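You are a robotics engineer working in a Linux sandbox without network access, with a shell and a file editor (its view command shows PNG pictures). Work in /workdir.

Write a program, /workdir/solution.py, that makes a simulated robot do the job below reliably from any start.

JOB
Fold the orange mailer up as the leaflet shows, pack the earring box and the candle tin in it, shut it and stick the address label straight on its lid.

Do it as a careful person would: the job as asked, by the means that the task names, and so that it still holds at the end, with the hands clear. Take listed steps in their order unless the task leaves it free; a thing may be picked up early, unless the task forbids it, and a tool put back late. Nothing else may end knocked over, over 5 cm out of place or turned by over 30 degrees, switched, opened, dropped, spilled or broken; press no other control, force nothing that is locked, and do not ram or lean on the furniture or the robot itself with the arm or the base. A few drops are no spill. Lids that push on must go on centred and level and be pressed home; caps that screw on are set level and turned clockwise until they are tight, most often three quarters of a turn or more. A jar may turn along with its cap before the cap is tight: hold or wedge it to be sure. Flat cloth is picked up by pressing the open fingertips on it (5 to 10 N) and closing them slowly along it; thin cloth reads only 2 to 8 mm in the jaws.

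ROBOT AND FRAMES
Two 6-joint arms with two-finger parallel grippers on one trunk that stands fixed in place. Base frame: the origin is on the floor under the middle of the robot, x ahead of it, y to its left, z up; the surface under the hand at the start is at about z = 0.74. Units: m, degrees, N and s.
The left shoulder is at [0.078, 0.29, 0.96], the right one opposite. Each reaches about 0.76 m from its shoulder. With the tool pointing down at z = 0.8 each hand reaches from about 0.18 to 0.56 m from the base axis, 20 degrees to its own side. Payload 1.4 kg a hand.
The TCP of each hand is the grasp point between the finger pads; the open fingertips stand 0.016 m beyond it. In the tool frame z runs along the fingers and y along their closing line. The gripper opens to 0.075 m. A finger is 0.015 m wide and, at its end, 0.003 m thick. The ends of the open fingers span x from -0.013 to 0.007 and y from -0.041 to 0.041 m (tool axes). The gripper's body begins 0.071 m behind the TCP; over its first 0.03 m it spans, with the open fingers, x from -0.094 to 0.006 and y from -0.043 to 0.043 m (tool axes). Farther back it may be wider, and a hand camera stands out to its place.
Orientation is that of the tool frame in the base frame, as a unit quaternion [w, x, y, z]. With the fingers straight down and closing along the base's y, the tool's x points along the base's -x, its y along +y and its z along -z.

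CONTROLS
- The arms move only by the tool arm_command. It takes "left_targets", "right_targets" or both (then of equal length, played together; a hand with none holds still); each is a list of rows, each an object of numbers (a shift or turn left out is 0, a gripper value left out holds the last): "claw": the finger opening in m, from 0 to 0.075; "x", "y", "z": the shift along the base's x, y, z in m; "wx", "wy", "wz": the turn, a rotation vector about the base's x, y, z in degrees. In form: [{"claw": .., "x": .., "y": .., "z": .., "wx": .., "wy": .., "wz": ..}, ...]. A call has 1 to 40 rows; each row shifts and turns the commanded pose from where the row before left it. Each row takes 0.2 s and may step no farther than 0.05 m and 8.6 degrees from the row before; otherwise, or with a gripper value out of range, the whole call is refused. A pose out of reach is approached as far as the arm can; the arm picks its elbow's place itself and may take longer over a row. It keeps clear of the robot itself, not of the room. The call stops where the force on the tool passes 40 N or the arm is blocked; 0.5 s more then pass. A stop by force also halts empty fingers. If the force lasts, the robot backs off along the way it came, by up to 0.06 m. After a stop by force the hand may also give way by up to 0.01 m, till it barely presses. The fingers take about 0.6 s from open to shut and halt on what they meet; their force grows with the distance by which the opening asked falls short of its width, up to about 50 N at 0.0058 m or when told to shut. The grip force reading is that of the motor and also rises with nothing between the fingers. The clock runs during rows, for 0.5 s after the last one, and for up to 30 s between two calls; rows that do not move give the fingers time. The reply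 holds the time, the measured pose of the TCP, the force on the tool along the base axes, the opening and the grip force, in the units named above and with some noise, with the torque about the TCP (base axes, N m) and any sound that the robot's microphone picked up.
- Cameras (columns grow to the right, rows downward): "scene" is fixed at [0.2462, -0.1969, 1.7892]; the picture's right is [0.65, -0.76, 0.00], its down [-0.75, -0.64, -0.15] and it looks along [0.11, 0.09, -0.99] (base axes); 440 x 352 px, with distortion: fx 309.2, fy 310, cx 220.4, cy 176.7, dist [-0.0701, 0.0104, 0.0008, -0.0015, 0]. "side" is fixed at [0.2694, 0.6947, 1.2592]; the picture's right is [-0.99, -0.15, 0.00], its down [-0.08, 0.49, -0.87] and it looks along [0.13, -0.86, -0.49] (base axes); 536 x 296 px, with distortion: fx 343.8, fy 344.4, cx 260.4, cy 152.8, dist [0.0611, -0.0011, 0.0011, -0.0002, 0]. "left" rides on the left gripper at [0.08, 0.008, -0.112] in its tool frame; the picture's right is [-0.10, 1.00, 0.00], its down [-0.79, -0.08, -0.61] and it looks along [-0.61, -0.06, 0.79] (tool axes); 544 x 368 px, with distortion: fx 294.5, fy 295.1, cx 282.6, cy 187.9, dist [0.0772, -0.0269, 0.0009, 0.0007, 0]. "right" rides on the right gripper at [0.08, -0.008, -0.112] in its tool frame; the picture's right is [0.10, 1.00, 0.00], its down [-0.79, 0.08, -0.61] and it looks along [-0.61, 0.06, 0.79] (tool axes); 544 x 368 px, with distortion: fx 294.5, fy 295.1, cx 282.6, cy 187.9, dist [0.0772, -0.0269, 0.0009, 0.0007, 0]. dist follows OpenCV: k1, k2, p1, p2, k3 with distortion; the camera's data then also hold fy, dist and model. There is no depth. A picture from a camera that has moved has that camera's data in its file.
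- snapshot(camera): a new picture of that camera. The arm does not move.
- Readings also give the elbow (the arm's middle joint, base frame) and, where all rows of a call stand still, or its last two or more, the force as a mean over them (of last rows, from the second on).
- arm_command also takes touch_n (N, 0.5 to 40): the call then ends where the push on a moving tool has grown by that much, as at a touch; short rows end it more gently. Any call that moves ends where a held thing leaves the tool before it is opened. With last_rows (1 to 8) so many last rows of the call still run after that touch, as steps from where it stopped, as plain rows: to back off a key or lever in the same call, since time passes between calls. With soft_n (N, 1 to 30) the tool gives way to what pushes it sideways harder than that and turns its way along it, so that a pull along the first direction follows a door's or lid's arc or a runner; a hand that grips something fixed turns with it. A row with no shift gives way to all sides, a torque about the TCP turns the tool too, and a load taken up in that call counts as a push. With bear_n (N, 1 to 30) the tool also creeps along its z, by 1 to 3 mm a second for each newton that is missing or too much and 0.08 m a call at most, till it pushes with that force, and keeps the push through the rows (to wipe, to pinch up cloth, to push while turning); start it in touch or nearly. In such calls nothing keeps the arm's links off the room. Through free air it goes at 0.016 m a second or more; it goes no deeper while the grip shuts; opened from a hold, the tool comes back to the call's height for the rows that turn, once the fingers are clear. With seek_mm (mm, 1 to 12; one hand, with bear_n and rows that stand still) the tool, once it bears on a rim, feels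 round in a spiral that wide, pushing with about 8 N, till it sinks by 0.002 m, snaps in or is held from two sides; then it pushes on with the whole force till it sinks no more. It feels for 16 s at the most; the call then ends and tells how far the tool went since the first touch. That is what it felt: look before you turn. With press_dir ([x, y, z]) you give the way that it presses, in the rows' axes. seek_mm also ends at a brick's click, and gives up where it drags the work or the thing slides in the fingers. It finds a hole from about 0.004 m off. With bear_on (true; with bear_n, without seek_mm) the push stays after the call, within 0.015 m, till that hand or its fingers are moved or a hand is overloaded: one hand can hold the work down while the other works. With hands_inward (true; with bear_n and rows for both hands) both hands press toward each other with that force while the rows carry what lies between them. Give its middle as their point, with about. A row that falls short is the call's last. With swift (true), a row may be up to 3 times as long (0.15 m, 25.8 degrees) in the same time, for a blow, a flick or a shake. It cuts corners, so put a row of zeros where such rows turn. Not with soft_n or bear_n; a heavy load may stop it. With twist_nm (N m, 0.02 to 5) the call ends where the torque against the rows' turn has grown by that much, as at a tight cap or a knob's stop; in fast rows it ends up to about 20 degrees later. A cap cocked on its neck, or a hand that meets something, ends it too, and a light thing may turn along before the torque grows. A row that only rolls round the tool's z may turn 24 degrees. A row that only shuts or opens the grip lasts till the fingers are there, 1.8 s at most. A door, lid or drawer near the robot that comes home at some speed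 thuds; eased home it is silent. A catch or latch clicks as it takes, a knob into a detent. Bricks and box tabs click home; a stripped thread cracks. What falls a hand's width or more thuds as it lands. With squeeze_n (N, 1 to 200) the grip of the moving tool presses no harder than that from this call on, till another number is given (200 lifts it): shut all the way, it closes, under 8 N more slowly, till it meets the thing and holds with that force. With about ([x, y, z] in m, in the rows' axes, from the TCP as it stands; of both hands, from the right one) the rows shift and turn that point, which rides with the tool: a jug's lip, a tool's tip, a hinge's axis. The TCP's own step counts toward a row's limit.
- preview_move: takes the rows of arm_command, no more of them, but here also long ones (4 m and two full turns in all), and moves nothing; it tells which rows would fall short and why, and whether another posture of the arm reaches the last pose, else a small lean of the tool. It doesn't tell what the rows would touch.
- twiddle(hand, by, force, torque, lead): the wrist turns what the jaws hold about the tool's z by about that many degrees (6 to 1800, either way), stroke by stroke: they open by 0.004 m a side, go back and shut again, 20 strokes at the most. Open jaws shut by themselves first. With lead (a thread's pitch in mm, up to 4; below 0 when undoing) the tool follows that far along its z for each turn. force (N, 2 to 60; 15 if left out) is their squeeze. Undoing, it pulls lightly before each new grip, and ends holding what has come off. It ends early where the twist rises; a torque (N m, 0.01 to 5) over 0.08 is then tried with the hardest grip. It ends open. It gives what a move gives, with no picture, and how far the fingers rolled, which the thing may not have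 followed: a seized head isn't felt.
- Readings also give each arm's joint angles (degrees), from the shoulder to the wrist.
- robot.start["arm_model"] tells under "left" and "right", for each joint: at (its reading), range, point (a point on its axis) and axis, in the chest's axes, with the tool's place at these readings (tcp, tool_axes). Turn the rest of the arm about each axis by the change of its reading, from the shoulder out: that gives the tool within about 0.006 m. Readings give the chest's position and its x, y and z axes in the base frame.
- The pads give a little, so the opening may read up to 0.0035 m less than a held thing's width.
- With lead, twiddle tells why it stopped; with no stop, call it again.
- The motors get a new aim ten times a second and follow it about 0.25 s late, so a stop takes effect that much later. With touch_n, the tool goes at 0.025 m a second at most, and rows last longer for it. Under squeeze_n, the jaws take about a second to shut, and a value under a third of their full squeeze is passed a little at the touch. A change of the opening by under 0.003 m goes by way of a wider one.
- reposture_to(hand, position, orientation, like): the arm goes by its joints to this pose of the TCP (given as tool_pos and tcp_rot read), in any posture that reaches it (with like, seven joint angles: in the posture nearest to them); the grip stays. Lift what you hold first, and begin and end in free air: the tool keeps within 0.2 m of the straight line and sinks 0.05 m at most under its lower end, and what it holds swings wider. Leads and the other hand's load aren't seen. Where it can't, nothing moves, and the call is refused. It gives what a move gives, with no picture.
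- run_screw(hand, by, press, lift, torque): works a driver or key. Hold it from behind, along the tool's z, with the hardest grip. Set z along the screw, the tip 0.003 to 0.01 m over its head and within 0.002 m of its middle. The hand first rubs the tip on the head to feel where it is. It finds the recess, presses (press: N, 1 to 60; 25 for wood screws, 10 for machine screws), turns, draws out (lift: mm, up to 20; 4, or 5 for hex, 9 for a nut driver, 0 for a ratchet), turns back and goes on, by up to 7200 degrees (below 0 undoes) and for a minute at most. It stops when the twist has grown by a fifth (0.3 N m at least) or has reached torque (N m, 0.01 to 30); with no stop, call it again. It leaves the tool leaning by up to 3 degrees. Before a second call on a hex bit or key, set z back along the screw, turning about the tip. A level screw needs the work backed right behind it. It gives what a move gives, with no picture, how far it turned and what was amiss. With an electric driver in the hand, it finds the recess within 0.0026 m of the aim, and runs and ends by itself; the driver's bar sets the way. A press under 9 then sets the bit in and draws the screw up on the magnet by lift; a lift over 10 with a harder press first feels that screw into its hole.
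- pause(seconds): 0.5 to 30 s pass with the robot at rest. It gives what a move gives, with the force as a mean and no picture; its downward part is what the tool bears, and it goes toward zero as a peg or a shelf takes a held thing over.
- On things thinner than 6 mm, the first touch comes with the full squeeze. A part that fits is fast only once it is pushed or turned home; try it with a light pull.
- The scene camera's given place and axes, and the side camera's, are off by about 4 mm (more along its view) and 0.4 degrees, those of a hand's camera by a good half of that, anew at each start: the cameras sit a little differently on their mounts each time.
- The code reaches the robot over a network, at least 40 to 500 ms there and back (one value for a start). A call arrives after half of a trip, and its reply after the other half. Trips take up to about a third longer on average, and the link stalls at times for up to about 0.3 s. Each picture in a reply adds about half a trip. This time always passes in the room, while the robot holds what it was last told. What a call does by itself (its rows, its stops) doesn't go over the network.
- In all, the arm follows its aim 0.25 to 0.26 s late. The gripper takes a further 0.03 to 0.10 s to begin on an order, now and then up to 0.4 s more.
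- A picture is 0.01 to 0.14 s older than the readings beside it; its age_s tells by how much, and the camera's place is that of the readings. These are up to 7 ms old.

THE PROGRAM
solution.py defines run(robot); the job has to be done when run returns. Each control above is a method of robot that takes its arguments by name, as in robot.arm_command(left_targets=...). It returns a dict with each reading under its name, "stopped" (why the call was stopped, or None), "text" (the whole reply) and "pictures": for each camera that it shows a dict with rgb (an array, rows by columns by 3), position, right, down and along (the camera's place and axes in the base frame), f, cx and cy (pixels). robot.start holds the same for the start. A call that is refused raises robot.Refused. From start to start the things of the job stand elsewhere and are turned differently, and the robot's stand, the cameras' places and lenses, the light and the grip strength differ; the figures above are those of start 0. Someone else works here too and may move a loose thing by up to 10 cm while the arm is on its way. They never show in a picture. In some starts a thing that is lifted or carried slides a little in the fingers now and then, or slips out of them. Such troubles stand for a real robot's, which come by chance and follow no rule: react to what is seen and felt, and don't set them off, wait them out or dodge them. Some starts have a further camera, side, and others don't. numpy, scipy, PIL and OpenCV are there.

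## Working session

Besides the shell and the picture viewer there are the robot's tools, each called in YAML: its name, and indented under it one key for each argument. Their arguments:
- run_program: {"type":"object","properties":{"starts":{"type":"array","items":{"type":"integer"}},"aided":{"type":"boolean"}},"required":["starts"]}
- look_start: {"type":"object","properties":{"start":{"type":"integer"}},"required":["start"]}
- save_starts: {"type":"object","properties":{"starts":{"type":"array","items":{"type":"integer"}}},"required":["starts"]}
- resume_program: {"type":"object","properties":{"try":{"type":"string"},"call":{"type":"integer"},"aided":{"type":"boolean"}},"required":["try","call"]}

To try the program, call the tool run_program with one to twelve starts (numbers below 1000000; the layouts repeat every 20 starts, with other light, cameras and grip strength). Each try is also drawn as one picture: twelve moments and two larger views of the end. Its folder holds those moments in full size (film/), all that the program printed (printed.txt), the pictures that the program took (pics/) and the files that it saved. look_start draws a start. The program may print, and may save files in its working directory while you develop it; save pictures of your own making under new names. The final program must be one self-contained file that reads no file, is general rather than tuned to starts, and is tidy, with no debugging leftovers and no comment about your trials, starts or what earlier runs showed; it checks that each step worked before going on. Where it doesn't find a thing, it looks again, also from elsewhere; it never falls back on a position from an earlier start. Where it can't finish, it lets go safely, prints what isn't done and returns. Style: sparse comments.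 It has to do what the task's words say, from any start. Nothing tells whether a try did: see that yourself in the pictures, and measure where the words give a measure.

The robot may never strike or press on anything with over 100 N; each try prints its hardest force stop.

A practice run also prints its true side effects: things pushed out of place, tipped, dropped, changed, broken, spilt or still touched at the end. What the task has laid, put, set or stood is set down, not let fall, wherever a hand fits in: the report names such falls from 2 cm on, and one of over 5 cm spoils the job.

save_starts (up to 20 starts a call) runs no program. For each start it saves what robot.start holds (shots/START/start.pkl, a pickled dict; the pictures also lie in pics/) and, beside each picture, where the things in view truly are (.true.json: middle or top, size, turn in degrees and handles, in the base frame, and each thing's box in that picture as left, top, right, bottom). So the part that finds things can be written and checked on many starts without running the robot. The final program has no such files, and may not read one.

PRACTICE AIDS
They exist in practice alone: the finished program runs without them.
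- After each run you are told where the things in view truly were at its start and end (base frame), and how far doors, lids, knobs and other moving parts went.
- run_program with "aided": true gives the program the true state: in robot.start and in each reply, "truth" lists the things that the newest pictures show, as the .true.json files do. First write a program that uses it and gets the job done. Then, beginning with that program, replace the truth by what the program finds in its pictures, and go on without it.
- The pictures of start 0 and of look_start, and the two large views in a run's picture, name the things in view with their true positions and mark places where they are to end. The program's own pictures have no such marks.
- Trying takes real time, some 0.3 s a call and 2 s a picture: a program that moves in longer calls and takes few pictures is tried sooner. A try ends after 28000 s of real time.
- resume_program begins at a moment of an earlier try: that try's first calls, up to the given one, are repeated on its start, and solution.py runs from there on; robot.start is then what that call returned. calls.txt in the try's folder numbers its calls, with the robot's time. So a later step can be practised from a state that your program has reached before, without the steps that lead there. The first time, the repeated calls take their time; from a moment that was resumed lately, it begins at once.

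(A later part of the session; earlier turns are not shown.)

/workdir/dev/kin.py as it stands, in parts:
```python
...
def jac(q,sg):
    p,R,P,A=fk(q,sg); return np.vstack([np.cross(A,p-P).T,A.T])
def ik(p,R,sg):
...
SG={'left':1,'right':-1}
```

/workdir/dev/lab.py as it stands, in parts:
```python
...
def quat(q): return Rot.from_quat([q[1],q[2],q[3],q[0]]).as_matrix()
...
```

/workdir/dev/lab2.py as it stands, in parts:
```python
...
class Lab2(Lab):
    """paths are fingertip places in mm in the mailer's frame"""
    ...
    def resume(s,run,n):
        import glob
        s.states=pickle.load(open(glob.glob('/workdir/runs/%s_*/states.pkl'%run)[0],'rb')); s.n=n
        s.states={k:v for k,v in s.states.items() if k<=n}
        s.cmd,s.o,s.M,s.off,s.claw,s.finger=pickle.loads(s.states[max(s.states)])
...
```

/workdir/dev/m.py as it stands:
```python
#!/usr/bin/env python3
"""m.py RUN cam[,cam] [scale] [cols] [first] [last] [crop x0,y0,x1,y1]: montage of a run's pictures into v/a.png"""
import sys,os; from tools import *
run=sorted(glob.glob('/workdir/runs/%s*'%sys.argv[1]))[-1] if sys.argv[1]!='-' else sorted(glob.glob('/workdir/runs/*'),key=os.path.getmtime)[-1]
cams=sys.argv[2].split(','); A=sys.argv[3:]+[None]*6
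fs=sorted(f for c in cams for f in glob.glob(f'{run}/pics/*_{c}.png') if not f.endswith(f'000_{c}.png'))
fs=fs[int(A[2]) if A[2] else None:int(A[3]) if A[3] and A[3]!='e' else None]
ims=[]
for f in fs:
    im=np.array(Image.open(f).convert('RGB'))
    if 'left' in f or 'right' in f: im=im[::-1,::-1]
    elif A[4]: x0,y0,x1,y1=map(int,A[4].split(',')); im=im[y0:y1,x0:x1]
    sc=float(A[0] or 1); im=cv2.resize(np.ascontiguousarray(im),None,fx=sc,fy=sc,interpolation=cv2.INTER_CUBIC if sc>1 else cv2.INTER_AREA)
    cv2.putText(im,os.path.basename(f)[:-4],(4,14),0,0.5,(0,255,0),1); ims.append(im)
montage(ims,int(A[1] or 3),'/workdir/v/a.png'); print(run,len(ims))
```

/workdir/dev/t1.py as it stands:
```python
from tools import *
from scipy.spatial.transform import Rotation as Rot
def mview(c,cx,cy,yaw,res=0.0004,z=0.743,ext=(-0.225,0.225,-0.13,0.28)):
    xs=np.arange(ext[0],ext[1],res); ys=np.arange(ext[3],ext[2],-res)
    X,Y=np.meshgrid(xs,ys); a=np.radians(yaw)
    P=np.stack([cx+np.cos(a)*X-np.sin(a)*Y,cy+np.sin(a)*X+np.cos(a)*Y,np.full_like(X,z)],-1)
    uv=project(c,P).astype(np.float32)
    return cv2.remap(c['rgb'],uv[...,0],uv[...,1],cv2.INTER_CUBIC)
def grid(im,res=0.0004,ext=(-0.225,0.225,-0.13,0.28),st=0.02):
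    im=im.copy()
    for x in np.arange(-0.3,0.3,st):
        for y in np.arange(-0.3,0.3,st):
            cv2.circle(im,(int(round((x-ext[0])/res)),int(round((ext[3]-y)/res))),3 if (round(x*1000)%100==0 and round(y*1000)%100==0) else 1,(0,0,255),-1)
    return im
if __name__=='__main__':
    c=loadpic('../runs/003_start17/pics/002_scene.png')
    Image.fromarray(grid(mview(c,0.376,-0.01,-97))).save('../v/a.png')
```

```bash
cd /workdir
cd dev; cat > t7.py <<'EOF'
from kin import *
import glob
X=[];Y=[]
for run in ('005','007','008','009','010','004'):
  for k,r,c in pickle.load(open(glob.glob(f'../runs/{run}*/log.pkl')[0],'rb')):
    if k=='go':
        for h in SG:
            if h+'_mean force' not in r: continue
            sg=SG[h]; p,R=np.array(r[h+'_tool_pos']),quat(r[h+'_tcp_rot']); q=ik(p,R,sg)[0]; qc=ik(*c[h],sg)[0]
            tau=jac(q,sg).T@np.r_[r[h+'_mean force'],r[h+'_wrist_torque']]
            X.append(np.radians(q-qc));Y.append(tau)
X=np.array(X);Y=np.array(Y)
for j in range(6): print(j,np.polyfit(X[:,j],Y[:,j],1).round(3),np.corrcoef(X[:,j],Y[:,j])[0,1].round(3),np.degrees([X[:,j].min(),X[:,j].max()]).round(2),np.percentile(np.abs(Y[:,j]),[25,50,75,100]).round(2))
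EOF
python3 t7.py
```

```text
0 [52.467 -0.026] 0.902 [-1.84  1.17] [0.09 0.19 0.41 2.06]
1 [62.287 -0.191] 0.938 [-4.35  1.34] [0.28 0.45 3.15 5.5 ]
2 [48.382  0.019] 0.755 [-1.14  1.24] [0.22 0.45 0.75 1.41]
3 [8.476 0.051] 0.404 [-1.02  3.73] [0.1  0.28 0.46 1.05]
4 [13.548 -0.016] 0.894 [-2.18  3.52] [0.04 0.09 0.19 0.9 ]
5 [ 6.952 -0.023] 0.78 [-1.48  1.05] [0.02 0.04 0.07 0.28]
```

```bash
cd /workdir; ls; ls runs dev; cat dev/lab2.py; cat dev/lab.py; cat dev/kin.py
```

```text
dev
pics
runs
shots
solution.py
start0
v
dev:
__pycache__
d17.pkl
kin.py
lab.py
lab2.py
m.py
t1.py
t2.py
t3.py
t4.py
t5.py
t6.py
t7.py
tools.py

runs:
002_start2
003_start17
004_start17
005_start17
006_start17
007_start17
008_start17
009_start17
010_start17
from lab import *
from kin import *
TIP=np.array([-0.001,0,0.016])
def ori(az,pitch=0,roll=0): return Rz(90+az)@Ry(-pitch)@Rx(roll)@DOWN
OFF17={'left':np.array([0.66,-1.55,2.4,-2.63,0.72,1.49]),'right':np.array([-0.94,0.66,0.12,0.72,-0.99,-2.21])}
class Lab2(Lab):
    """paths are fingertip places in mm in the mailer's frame"""
    def setup(s,cx,cy,yaw,off): s.o=np.array([cx,cy,0.74]); s.M=Rz(yaw); s.off=off
    claw={'left':0.075,'right':0.075}; finger={'left':0,'right':0}
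    def tip(s,h,o=None): return TIP+[0,s.finger[h]*(s.claw[h] if o is None else o)/2,0]
    def tocmd(s,h,p,R,tip=TIP):
        Rw=s.M@R; pw=s.o+s.M@(np.array(p,float)/1000)-Rw@tip
        q,m=ik(pw,Rw,SG[h]); q=q-s.off[h]
        if m<0.003 or (q<LIM[:,0]+1).any() or (q>LIM[:,1]-1).any(): print('  REACH',h,p,q.round(0),round(m,3))
        return fk(q,SG[h])[:2]
    def true(s,h,pose=None):
        p,R=pose or s.pose(h); p,R=fk(ik(p,R,SG[h])[0]+s.off[h],SG[h])[:2]
        return s.M.T@(p+R@s.tip(h,s.r[h+'_opening'])-s.o)*1000,s.M.T@R
    def mv(s,left=None,right=None,tag='',**kw):
        def cv(h,path):
            out=[]
            for w in path or []:
                if len(w)>2 and w[2] is not None: s.claw[h]=w[2]/1000
                if len(w)>3: s.finger[h]=w[3]
                out.append((*s.tocmd(h,w[0],w[1],s.tip(h)),s.claw[h]))
            return out or None
        s.go(cv('left',left),cv('right',right),**kw)
        for h,path in (('left',left),('right',right)):
            if path:
                F=s.M.T@s.r.get(h+'_mean force',s.r[h+'_wrist_force'])
                print(s.n,tag,h[0],'cmd',np.round(path[-1][0]).astype(int),'at',s.true(h)[0].round(1),'F',F.round(1),'op',round(s.r[h+'_opening']*1000,1))
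    def see(s,*cams):
        T={}
        for c in cams or ('side',): s.snap(c); T.update(s.truth)
        ab=lambda n:''.join(w[0] if w not in ('lid','wing') else w[:2] for w in n.split()[2:])
        m=T.get('orange mailer'); pos=''
        if m: pos='%s yaw %+.0f tilt %s'%((s.M.T@(np.array(m['centre'])-s.o)*1000).round(0),(m['yaw']-np.degrees(np.arctan2(s.M[1,0],s.M[0,0]))+180)%360-180,m['tilt'])
        print('  ',s.n,'SEE',pos,' '.join('%s=%.0f'%(ab(n),t['now']) for n,t in sorted(T.items()) if 'now' in t and n.startswith('orange') and abs(t['now'])>0.6))
        return T
    def keep(s):
        s.states[s.n]=pickle.dumps((s.cmd,s.o,s.M,s.off,dict(s.claw),dict(s.finger)))
    states={}
    def go(s,*a,**k):
        r=Lab.go(s,*a,**k)
        if hasattr(s,'o'): s.keep()
        return r
    def pause(s,t): s.r=s.robot.pause(seconds=t); s.n+=1; s.keep()
    def save(s): Lab.save(s); pickle.dump(s.states,open('states.pkl','wb'))
    def resume(s,run,n):
        import glob
        s.states=pickle.load(open(glob.glob('/workdir/runs/%s_*/states.pkl'%run)[0],'rb')); s.n=n
        s.states={k:v for k,v in s.states.items() if k<=n}
        s.cmd,s.o,s.M,s.off,s.claw,s.finger=pickle.loads(s.states[max(s.states)])
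    def track(s,*cams):
        m=s.see(*cams)['orange mailer']; s.setup(*m['centre'][:2],m['yaw'],s.off); s.keep()
"""Development helpers: absolute-pose commands and a log of all replies."""
import numpy as np, pickle, time
from scipy.spatial.transform import Rotation as Rot
DOWN=np.array([[-1.,0,0],[0,1,0],[0,0,-1]])
np.set_printoptions(suppress=True,linewidth=200)
def rv(v): return Rot.from_rotvec(np.radians(v)).as_matrix()
def Rz(a): return rv([0,0,a])
def Ry(a): return rv([0,a,0])
def Rx(a): return rv([a,0,0])
def quat(q): return Rot.from_quat([q[1],q[2],q[3],q[0]]).as_matrix()
def logR(R): return np.degrees(Rot.from_matrix(R).as_rotvec())
class Lab:
    def __init__(s,robot,cmd=None):
        s.robot=robot; s.r=robot.start; s.log=[('start',{k:v for k,v in robot.start.items()},None)]
        s.cmd=cmd or {h:s.pose(h) for h in ('left','right')}
        s.n=0
    def pose(s,h): return np.array(s.r[h+'_tool_pos']),quat(s.r[h+'_tcp_rot'])
    def rows(s,h,path,step=0.03,turn=6):
        p,R=s.cmd[h]; out=[]
        for w in path:
            p1,R1=np.array(w[0],float),w[1]; d=p1-p; a=logR(R1@R.T)
            n=max(1,int(np.ceil(max(np.linalg.norm(d)/step,np.linalg.norm(a)/turn)-1e-9)))
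            for i in range(n):
                row=dict(zip(('x','y','z','wx','wy','wz'),map(float,np.r_[d,a]/n)))
                if len(w)>2 and w[2] is not None: row['claw']=float(w[2])
                out.append(row)
            p,R=p1,R1
        return out,(p,R)
    def go(s,left=None,right=None,step=0.03,turn=6,hold=0,**kw):
        rows={}
        for h,path in (('left',left),('right',right)):
            if path: rows[h],s.cmd[h]=s.rows(h,path,step,turn)
        n=max(map(len,rows.values()))+hold
        for h in rows: rows[h]+=[{}]*(n-len(rows[h]))
        for i in range(0,n,40):
            s.r=s.robot.arm_command(**{h+'_targets':rows[h][i:i+40] for h in rows},**kw); s.n+=1
            s.log.append(('go',s.r,dict(s.cmd)))
            notes=[l for l in s.r['text'].split('\n') if not l.startswith(('t:','left_','right_','chest','truth','stops so far','stopped')) and 'joints allow' not in l]
            if s.r['stopped'] or notes: print('  !',s.n,s.r['stopped'],notes)
            if s.r['stopped'] and 'measured one' in s.r['stopped']:
                for h in rows: s.cmd[h]=s.pose(h)
                break
        return s.r
    def snap(s,cam):
        r=s.robot.snapshot(camera=cam); s.n+=1
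        s.log.append(('snap',r,dict(s.cmd))); s.truth={t['name']:t for t in r.get('truth',[])}
        return r['pictures'][cam]
    def err(s,h):
        p,R=s.pose(h); return np.round(1000*(p-s.cmd[h][0]),1),np.round(logR(R@s.cmd[h][1].T),1)
    def show(s,h,tag=''):
        e=s.err(h); print(s.n,tag,h[0],s.r[h+'_tool_pos'],'err',e[0],e[1],'F',s.r.get(h+'_mean force',s.r[h+'_wrist_force']),'op',s.r[h+'_opening'])
    def save(s): pickle.dump(s.log,open('log.pkl','wb'))
import numpy as np
from lab import *
LIM=np.array([[-148,173],[-88,118],[2,175],[-88,88],[2,178],[-118,118]],float)
def _rx(a): c,s=np.cos(a),np.sin(a); return np.array([[1,0,0],[0,c,-s],[0,s,c]])
def _ry(a): c,s=np.cos(a),np.sin(a); return np.array([[c,0,s],[0,1,0],[-s,0,c]])
def _rz(a): c,s=np.cos(a),np.sin(a); return np.array([[c,-s,0],[s,c,0],[0,0,1]])
BEND=np.radians(13.65)
def fk(q,sg):
    q=np.radians(q); o=np.array([0.06,sg*0.3,0.9609]); R=_rz(-sg*q[0]); P=[o]; A=[np.array([0,0,-sg*1.])]
    o=o+0.02*R[:,0]; P.append(o); A.append(R[:,1]); R=R@_ry(q[1])
    o=o+0.264*R[:,2]; P.append(o); A.append(R[:,1]); R=R@_ry(q[2]-BEND)
    o=o+0.2525*R[:,2]; P.append(o); A.append(R[:,1]); R=R@_ry(q[3]+BEND)
    o=o+0.0744*R[:,2]; P.append(o); A.append(-sg*R[:,0]); R=R@_rx(-sg*(q[4]-np.pi/2))
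    P.append(o); A.append(-sg*R[:,2]); R=R@_rz(-sg*q[5])
    return o+R@[0.044,0,0.1663],R,np.array(P),np.array(A)
def jac(q,sg):
    p,R,P,A=fk(q,sg); return np.vstack([np.cross(A,p-P).T,A.T])
def ik(p,R,sg):
    w=np.asarray(p)-R@[0.044,0,0.1663]-[0.06,sg*0.3,0.9609]
    az=np.arctan2(w[1],w[0]); M=_rz(-az)@R
    b=np.arcsin(np.clip(-M[1,2],-1,1)); pit=np.arctan2(M[0,2],M[2,2])%(2*np.pi); g=np.arctan2(M[1,0],M[1,1])
    r=np.hypot(w[0],w[1])-0.02-0.0744*np.sin(pit); z=w[2]-0.0744*np.cos(pit)
    c=(r*r+z*z-0.264**2-0.2525**2)/(2*0.264*0.2525)
    e=np.arccos(np.clip(c,-1,1)); q2=np.arctan2(r,z)-np.arctan2(0.2525*np.sin(e),0.264+0.2525*np.cos(e)); q3=e+BEND
    q=np.degrees([-sg*az,q2,q3,pit-q2-q3,np.pi/2-sg*b,-sg*g])
    return q,(0.5165-np.hypot(r,z))
def margin(p,R,sg):
    q,m=ik(p,R,sg); return min((q-LIM[:,0]).min(),(LIM[:,1]-q).min(),m*1000)
def Q(r,h): q=r[h+'_joint angles']; return np.array(q[:2]+q[3:])
SG={'left':1,'right':-1}
```

```bash
cd /workdir; cat solution.py; cat dev/m.py; cat dev/tools.py; cat dev/t2.py; ls runs/010*; cat runs/010*/calls.txt | tail -30
```

```text
import sys; sys.path.insert(0,'/workdir/dev')
from lab2 import *
def run(robot):
    L=Lab2(robot); L.resume('008',3)
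    try:
        A=ori(50,30)
        L.mv(right=[((13,-2,-14),A)],hold=2,step=0.004)
        for roll,push,st in ((-20,28,0.01),(-8,28,0.01),(-35,28,0.01),(-8,40,0.015),(-50,30,0.01)):
            B=ori(0,0,roll); op=40
            L.track('side')
            L.mv(left=[((-214,25,20),B,op,1),((-214,25,10),B)],hold=1)
            L.mv(left=[((-214,25,-7),B),((-204+push,25,-5),B)],hold=2,step=0.004,tag='push')
            L.mv(left=[((-204+push,25,10),B),((-200+push,25,35),B)],hold=2,step=st,tag='lift')
            T=L.see('left')
            if T.get('orange mailer left outer wall',{}).get('now',0)>5: break
            L.mv(left=[((-214,25,35),B)])
        else: return
        for a in (30,60,90):
            L.mv(left=[((-83-100*np.cos(np.radians(a)),25,100*np.sin(np.radians(a))),B)],hold=2,step=0.008)
            L.see('side')
        L.mv(left=[((-200,25,100),B)],hold=2,step=0.01)
        L.see('side','left')
        L.pause(10); L.see('side')
    finally: L.save()
#!/usr/bin/env python3
"""m.py RUN cam[,cam] [scale] [cols] [first] [last] [crop x0,y0,x1,y1]: montage of a run's pictures into v/a.png"""
import sys,os; from tools import *
run=sorted(glob.glob('/workdir/runs/%s*'%sys.argv[1]))[-1] if sys.argv[1]!='-' else sorted(glob.glob('/workdir/runs/*'),key=os.path.getmtime)[-1]
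cams=sys.argv[2].split(','); A=sys.argv[3:]+[None]*6
fs=sorted(f for c in cams for f in glob.glob(f'{run}/pics/*_{c}.png') if not f.endswith(f'000_{c}.png'))
fs=fs[int(A[2]) if A[2] else None:int(A[3]) if A[3] and A[3]!='e' else None]
ims=[]
for f in fs:
    im=np.array(Image.open(f).convert('RGB'))
    if 'left' in f or 'right' in f: im=im[::-1,::-1]
    elif A[4]: x0,y0,x1,y1=map(int,A[4].split(',')); im=im[y0:y1,x0:x1]
    sc=float(A[0] or 1); im=cv2.resize(np.ascontiguousarray(im),None,fx=sc,fy=sc,interpolation=cv2.INTER_CUBIC if sc>1 else cv2.INTER_AREA)
    cv2.putText(im,os.path.basename(f)[:-4],(4,14),0,0.5,(0,255,0),1); ims.append(im)
montage(ims,int(A[1] or 3),'/workdir/v/a.png'); print(run,len(ims))
import numpy as np, cv2, json, pickle, glob
from PIL import Image
def loadpic(path):
    c=json.load(open(path.replace('.png','.json')))
    for k in ('position','right','down','along','dist'): c[k]=np.array(c[k],float)
    c['rgb']=np.array(Image.open(path).convert('RGB'))
    return c
def project(c,P):
    P=np.asarray(P,float); d=P-c['position']
    z=d@c['along']; x=d@c['right']/z; y=d@c['down']/z
    k1,k2,p1,p2,k3=c['dist']; r2=x*x+y*y
    g=1+r2*(k1+r2*(k2+r2*k3))
    u=x*g+2*p1*x*y+p2*(r2+2*x*x); v=y*g+p1*(r2+2*y*y)+2*p2*x*y
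    bad=(z<0.01)|(r2>2.0)
    return np.stack([np.where(bad,-1e3,u*c['f']+c['cx']),np.where(bad,-1e3,v*c['fy']+c['cy'])],-1)
def topview(c,z=0.742,x0=0.1,x1=0.95,y0=-0.6,y1=0.6,res=0.001):
    xs=np.arange(x1,x0,-res); ys=np.arange(y1,y0,-res)
    X,Y=np.meshgrid(xs,ys,indexing='ij')
    uv=project(c,np.stack([X,Y,np.full_like(X,z)],-1)).astype(np.float32)
    return cv2.remap(c['rgb'],uv[...,0],uv[...,1],cv2.INTER_CUBIC)
def truth(s):
    T={}
    for f in glob.glob(f'/workdir/shots/{s}/pics/*.true.json'):
        for t in json.load(open(f))['things']: T[t['name']]=t
    return T
def montage(ims,cols,path,scale=1.0):
    ims=[cv2.resize(i,None,fx=scale,fy=scale,interpolation=cv2.INTER_CUBIC if scale>1 else cv2.INTER_AREA) if scale!=1 else i for i in ims]
    h=max(i.shape[0] for i in ims); w=max(i.shape[1] for i in ims)
    M=np.zeros((h*((len(ims)+cols-1)//cols),w*cols,3),np.uint8)
    for k,i in enumerate(ims):
        M[(k//cols)*h:(k//cols)*h+i.shape[0],(k%cols)*w:(k%cols)*w+i.shape[1]]=i
    Image.fromarray(M).save(path)
from t1 import *
import sys
from scipy.ndimage import map_coordinates
from scipy.optimize import least_squares
np.set_printoptions(precision=1,suppress=True,linewidth=200)
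HALF=np.array([(0,-98.5),(5.5,-100),(9.5,-104),(11,-109.5),(79.8,-109.5),(80.5,-107),(103,-105),(127,-91),(127,-57.5),(124.5,-55),(83,-55),(83,-53),(141.5,-53),(141.5,-48.7),(204.5,-46),(204.5,-11),(207,-9),(207,9),(204.5,11),(204.5,46),(141.5,48.7),(141.5,53),(83,53),(83,55),(124.5,55),(127,57.5),(127,91),(103,105),(80.5,107),(79.8,109.5),(72,111),(80,112.5),(88,116),(97,122.5),(105,131),(113,142),(121,154),(121,185),(72,201.5),(72,209),(67,209),(67,243),(65.5,250),(61,256.5),(54,260),(48,261),(0,261)])/1000
def outline(H): return np.vstack([H,(H[::-1]*[-1,1])[1:-1]])
def samples(poly,ds=0.004):
    P=[];N=[]
    for a,b in zip(poly,np.roll(poly,-1,0)):
        l=np.linalg.norm(b-a)
        if l<0.006: continue
        n=max(1,int((l-0.002)/ds)); t=(b-a)/l
        for k in range(n):
            p=a+t*(0.001+(l-0.002)*(k+.5)/n)
            if 0.082<abs(p[0])<0.13 and 0.05<abs(p[1])<0.056: continue
            P.append(p);N.append([t[1],-t[0]])
    return np.array(P),np.array(N)
def orange(rgb):
    f=rgb.astype(np.float32); return (f[...,0]-f[...,2])/(f.sum(-1)+20)
def moved(c,x):
    R=Rot.from_rotvec(x[3:6]).as_matrix(); d=dict(c)
    d['position']=c['position']+x[:3]
    for k in ('right','down','along'): d[k]=R@c[k]
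    return d
def fit(c,cx,cy,yaw,H=HALF,z=0.743):
    P,N=samples(outline(H)); a=np.radians(yaw); R=np.array([[np.cos(a),-np.sin(a)],[np.sin(a),np.cos(a)]])
    P3=np.c_[P@R.T+[cx,cy],np.full(len(P),z)]; N3=np.c_[N@R.T,np.zeros(len(P))]; T3=np.cross(N3,[0,0,1])
    O=orange(c['rgb']); G=c['rgb'].astype(np.float32).min(-1); x=np.zeros(6); h,w=O.shape
    for W in (30,20,12,8,5,4,3,3):
        cc=moved(c,x); uv=project(cc,P3); t=project(cc,P3+1e-4*T3)-uv; t/=np.linalg.norm(t,axis=1)[:,None]+1e-12
        n=np.c_[t[:,1],-t[:,0]]; n*=np.sign(((project(cc,P3+1e-4*N3)-uv)*n).sum(1))[:,None]
        s=np.arange(-W-3,W+3.01,0.5); q=uv[:,None]+n[:,None]*s[None,:,None]
        prof=map_coordinates(O,[q[...,1],q[...,0]],order=1,cval=np.nan); g=map_coordinates(G,[q[...,1],q[...,0]],order=1,cval=np.nan)
        d=prof[:,:-4]-prof[:,4:]; d=np.where(g[:,4:]>70,d,0); d=np.nan_to_num(d); k=d[:,4:-4].argmax(1)+4; i=np.arange(len(k))
        wts=np.clip(np.stack([d[i,k+j] for j in range(-4,5)],1)-0.02,0,None); off=(wts*np.arange(-4,5)).sum(1)/(wts.sum(1)+1e-9)
        ok=d[i,k]>0.09; e=uv+n*(s[k+2]+off*0.5)[:,None]
        f=lambda x:np.r_[((project(moved(c,x),P3[ok])-e[ok])*n[ok]).sum(1),x[:3]/0.02,x[3:]/0.08]
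        x=least_squares(f,x,loss='cauchy',f_scale=max(0.6,W/5)).x
    r=f(x)[:-6]
    return x,ok.sum(),np.median(np.abs(r))
if __name__=='__main__':
    acc=0;wt=0
    for f in sorted(glob.glob('../runs/003_start17/pics/*_right.png'))+sorted(glob.glob('../runs/003_start17/pics/*_left.png')):
        c=loadpic(f); x,n,m=fit(c,0.376,-0.01,-97); cc=moved(c,x)
        Rt=np.array([c['right'],c['down'],c['along']]).T
        A=np.array([[0.1,1,0],[-0.79,0.08,-0.61],[-0.61,0.06,0.79]]).T if 'right' in f else np.array([[-0.1,1,0],[-0.79,-0.08,-0.61],[-0.61,-0.06,0.79]]).T
        Rtool=Rt@np.linalg.inv(A); off=np.array([0.08,-0.008 if 'right' in f else 0.008,-0.112])
        dt=x[:3]-(Rot.from_rotvec(x[3:]).as_matrix()-np.eye(3))@Rtool@off
        print(f[-14:],n,round(m,2),'cam',x[:3]*1000,'rot',np.degrees(x[3:]),'tcp',dt*1000,'rot tool',np.degrees(Rtool.T@x[3:]))
        if m<0.6 and n>60:
            v=mview(cc,0.376,-0.01,-97,res=0.00025).astype(np.float32); ok=cv2.erode((v.max(-1)>110).astype(np.uint8),np.ones((9,9)))[...,None]
            xs=np.arange(-0.225,0.225,0.00025); ys=np.arange(0.28,-0.13,-0.00025); X,Y=np.meshgrid(xs,ys); a=np.radians(-97)
            Pw=np.stack([0.376+np.cos(a)*X-np.sin(a)*Y,-0.01+np.sin(a)*X+np.cos(a)*Y,np.full_like(X,0.743)],-1)-cc['position']
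            w=(Pw[...,2]**2/(Pw**2).sum(-1)**2)[...,None]**3*ok
            acc=acc+v*w; wt=wt+w
    acc=acc+acc[:,::-1]; wt=wt+wt[:,::-1]
    im=(acc/(wt+1e-6)).astype(np.uint8); im=grid(im,0.00025,st=0.01)
    for p in outline(HALF): cv2.circle(im,(int((p[0]+0.225)/0.00025),int((0.28-p[1])/0.00025)),2,(0,160,0),-1)
    Image.fromarray(im[:,840:]).save('../v/a.png')
calls.txt
film
film.png
log.pkl
pics
printed.txt
solution.py
states.pkl
1 1.8 s arm_command
2 4.8 s arm_command
3 7.6 s arm_command
4 9.2 s arm_command
5 9.3 s snapshot
6 10.6 s arm_command
7 14.6 s arm_command
8 16.6 s arm_command
9 16.8 s snapshot
10 17.8 s arm_command
11 17.9 s snapshot
12 19.6 s arm_command
13 23.6 s arm_command
14 25.7 s arm_command
15 25.8 s snapshot
16 27.2 s arm_command
17 27.4 s snapshot
18 29.9 s arm_command
19 30.0 s snapshot
20 32.4 s arm_command
21 32.6 s snapshot
22 36.0 s arm_command
23 36.1 s snapshot
24 36.3 s snapshot
25 47.0 s pause
26 47.1 s snapshot
```

```bash
cd /workdir; cat runs/008*/solution.py; cat runs/010*/printed.txt; ls start0/pics; cat shots/17/pics/000_scene.true.json | head -c 3500
```

```text
import sys; sys.path.insert(0,'/workdir/dev')
from lab2 import *
def run(robot):
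    L=Lab2(robot); L.setup(0.376,-0.01,-97,OFF17)
    try:
        A=ori(50,30); B=ori(0,0,-20)
        L.go(left=[([0.3,0.2,0.9],DOWN,0.03)],right=[([0.3,-0.2,0.9],DOWN,0.002)])
        L.mv(right=[((20,-5,40),A,2),((20,-5,15),A)],left=[((-215,25,40),B,30,1),((-215,25,12),B)],hold=2)
        L.mv(right=[((20,-5,-18),A)],left=[((-215,25,-5),B)],hold=2,step=0.004)
        L.track('side'); L.snap('left')
        L.mv(left=[((-192,25,-3),B)],hold=2,step=0.004)
        L.see('side','left')
        for z in (3,8,13,20):
            L.mv(left=[((-192,25,z),B)],hold=2,step=0.004)
            L.see('left')
        for a in (30,60,90):
            L.mv(left=[((-83-100*np.cos(np.radians(a)),25,100*np.sin(np.radians(a))),B)],hold=2,step=0.008)
            L.see('side')
        L.mv(left=[((-200,25,100),B)],hold=2,step=0.01)
        L.see('side','left')
        L.pause(10); L.see('side')
    finally: L.save()
4  r cmd [ 13  -2 -14] at [9.1 7.2 4.3] F [ 4.7 -3.   9.3] op 2.8
   5 SEE [-7.  6.  1.] yaw +0 tilt 0 
6  l cmd [-214   25   10] at [-214.4   21.2    6.8] F [ 0.6 -3.  -0.1] op 40.3
7 push l cmd [-176   25   -5] at [-198.5   27.3    1. ] F [-5.3  0.7  3. ] op 41.0
8 lift l cmd [-172   25   35] at [-175.8   22.7   25.4] F [-0.5 -0.  -0.8] op 40.2
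   9 SEE [-1. -0.  1.] yaw +0 tilt 0 
10  l cmd [-214   25   35] at [-214.    21.1   26.5] F [-0.3  1.3 -1.3] op 40.2
   11 SEE [-1. -0.  1.] yaw +0 tilt 0 
12  l cmd [-214   25   10] at [-213.5   28.5   16.2] F [-0.2 -0.4  1.8] op 40.2
13 push l cmd [-176   25   -5] at [-198.    27.2    0.8] F [-5.5 -3.4  1.8] op 40.7
14 lift l cmd [-172   25   35] at [-195.2   26.5   27.3] F [-4.2  0.8 -1. ] op 40.7
   15 SEE [0. 0. 1.] yaw +0 tilt 0 liw=6 low=7 lwt=6
16  l cmd [-170   25   50] at [-190.6   26.7   40.7] F [-3.4  0.5 -1.3] op 40.5
   17 SEE [0. 0. 1.] yaw +0 tilt 0 liw=9 low=10 lwt=10
18  l cmd [-133   25   87] at [-146.3   26.4   80.9] F [-2.2 -1.2 -0.7] op 40.8
   19 SEE [0. 0. 1.] yaw +0 tilt 0 liw=14 low=20 lwt=47
20  l cmd [-83  25 100] at [-92.   26.4 103.8] F [-2.6 -3.1  0.2] op 40.6
   21 SEE [-0.  1.  1.] yaw +0 tilt 0 liw=11 low=52 lwt=52
22  l cmd [-200   25  100] at [-198.2   24.3   95.9] F [ 0.5  3.9 -0.3] op 39.9
   24 SEE [-0.  1.  1.] yaw +0 tilt 0 liw=1 low=22 lwt=25
   26 SEE [-0.  1.  1.] yaw +0 tilt 0 liw=1 low=22 lwt=25
000_left.json
000_left.png
000_right.json
000_right.png
000_scene.json
000_scene.png
000_side.json
000_side.png
{"time_s": 0.0, "things": [{"name": "orange mailer", "centre": [0.376, -0.01, 0.741], "size": [0.166, 0.103, 0.003], "yaw": -97.0, "tilt": 0, "foot_top_z": [0.74, 0.743], "box": [187, 177, 244, 229]}, {"name": "earring box", "centre": [0.351, 0.301, 0.748], "size": [0.056, 0.04, 0.017], "yaw": -130.0, "tilt": 0, "foot_top_z": [0.74, 0.757], "box": [293, 231, 313, 253]}, {"name": "orange mailer inside", "top": [0.38, -0.011, 0.743], "size": [0.122, 0.076], "yaw": -97.0}, {"name": "candle tin", "centre": [0.451, 0.268, 0.748], "size": [0.047, 0.047, 0.017], "yaw": -139.0, "tilt": 0, "foot_top_z": [0.74, 0.757], "box": [272, 256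, 288, 272]}, {"name": "address label", "centre": [0.388, -0.325, 0.815], "size": [0.056, 0.076, 0.0], "yaw": -88.0, "tilt": 0, "foot_top_z": [0.815, 0.816], "box": [120, 140, 146, 164]}, {"name": "orange mailer right front ear", "centre": [0.285, -0.102, 0.741], "handles": [[0.286, -0.119, 0.741]], "moves": "turns", "axis": [-0.99, 0.12, 0.0], "pivot": [0.285, -0.079, 0.741], "now": -0.0, "shut_open": [90.0, 0.0], "box": [197, 161, 216, 176]}, {"name": "orange mailer front wall", "centre": [0.296, 0.0, 0.741], "moves": "turns", "axis": [0.12, 0.99, 0.0], "pivot": [0.325, -0.004, 0.741], "now": 0.0, "shut_open": [90.0, 0.0], "box": [207, 166, 254, 204]}, {"name": "orange mailer right outer wall", "centre": [0.362, -0.122, 0.741], "moves": "turns", "axis": [-0.99, 0.12, 0.0], "pivot": [0.366, -0.093, 0.741], "now": -0.0, "shut_open": [90.0, 0.0], "box": [173, 166, 206, 199]}, {"name": "orange mailer right wall top", "centre": [0.358, -0.154, 0.741], "moves": "turns", "axis": [-0.99, 0.12, 0.0], "pivot": [0.358, -0.15, 0.741], "now": -0.0, "shut_open": [90.0, 0.0], "box": [173, 167, 192, 188]}, {"name": "orange mailer right inner wall", "centre": [0.354, -0.185, 0.741], "handles": [[0.351, -0.206, 0.741]], "moves": "turns", "axis": [-0.99, 0.12, 0.0], "pivot": [0.357, -0.157, 0.741], "now": -0.0, "shut_open": [90.0, 0.0], "box": [161, 159, 191, 187]}, {"name": "orange mailer left inner wall", "centre": [0.398, 0.165, 0.741], "handles": [[0.4, 0.186, 0.741]], "moves": "turns", "axis": [0.99, -0.12, 0.0], "pivot": [0.394, 0.137, 0.741], "now": -0.0, "shut_open": [90.0, 0.0], "box": [243, 217, 273, 250]}, {"name": "orange mailer left wall top", "centre": [0.394, 0.134, 0.741], "moves": "turns", "axis": [0.99, -0.12, 0.0], "pivot": [0.394, 0.13, 0.741], "now": -0.0, "shut_open":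 [90.0, 0.0], "box": [241, 216, 260, 240]}, {"name": "orange mailer left front ear", "centre": [0.31, 0.101, 0.741], "handles": [[0.316, 0.118, 0.741]], "moves": "turns", "axis": [0.99, -0.12, 0.0], "pivot": [0.305, 0.079, 0.741], "now": -0.0, "shut_open": [90.0, 0.0], "box": [245, 192, 262, 211]}, {"name": "orange mailer left outer wall", "centre": [0.39, 0.102, 0.741], "moves": "turns", "axis": [0.99, -0.12, 0.0], "pivot": [0.386, 0.073, 0.741], "now": -0.0, "shut_open": [90.0, 0.0], "box": [226, 204, 260, 240]}, {"name": "orange mailer right back ear", "centre": [0.442, -0.121, 0.741], "handles": [[0.436, -0.138, 0.741]], "moves": "turns", "axis": [-0.99, 0.12, 0.0], "pivot": [0.447, -0.099, 0.741], "now": 0.0, "shut_open": [90.0, 0.0], "box": [169, 192, 186, 212]}, {"name": "orange mailer back wall", "centre": [0.456, -0.02, 0.741], "moves": "turns", "axis": [-0.12, -0.99, 0.0], "pivot": [0.427, -0.016, 0.741], "now": -0.0, "shut_open": [90.0, 0.0], "box": [176, 199, 226, 242]}]}
```

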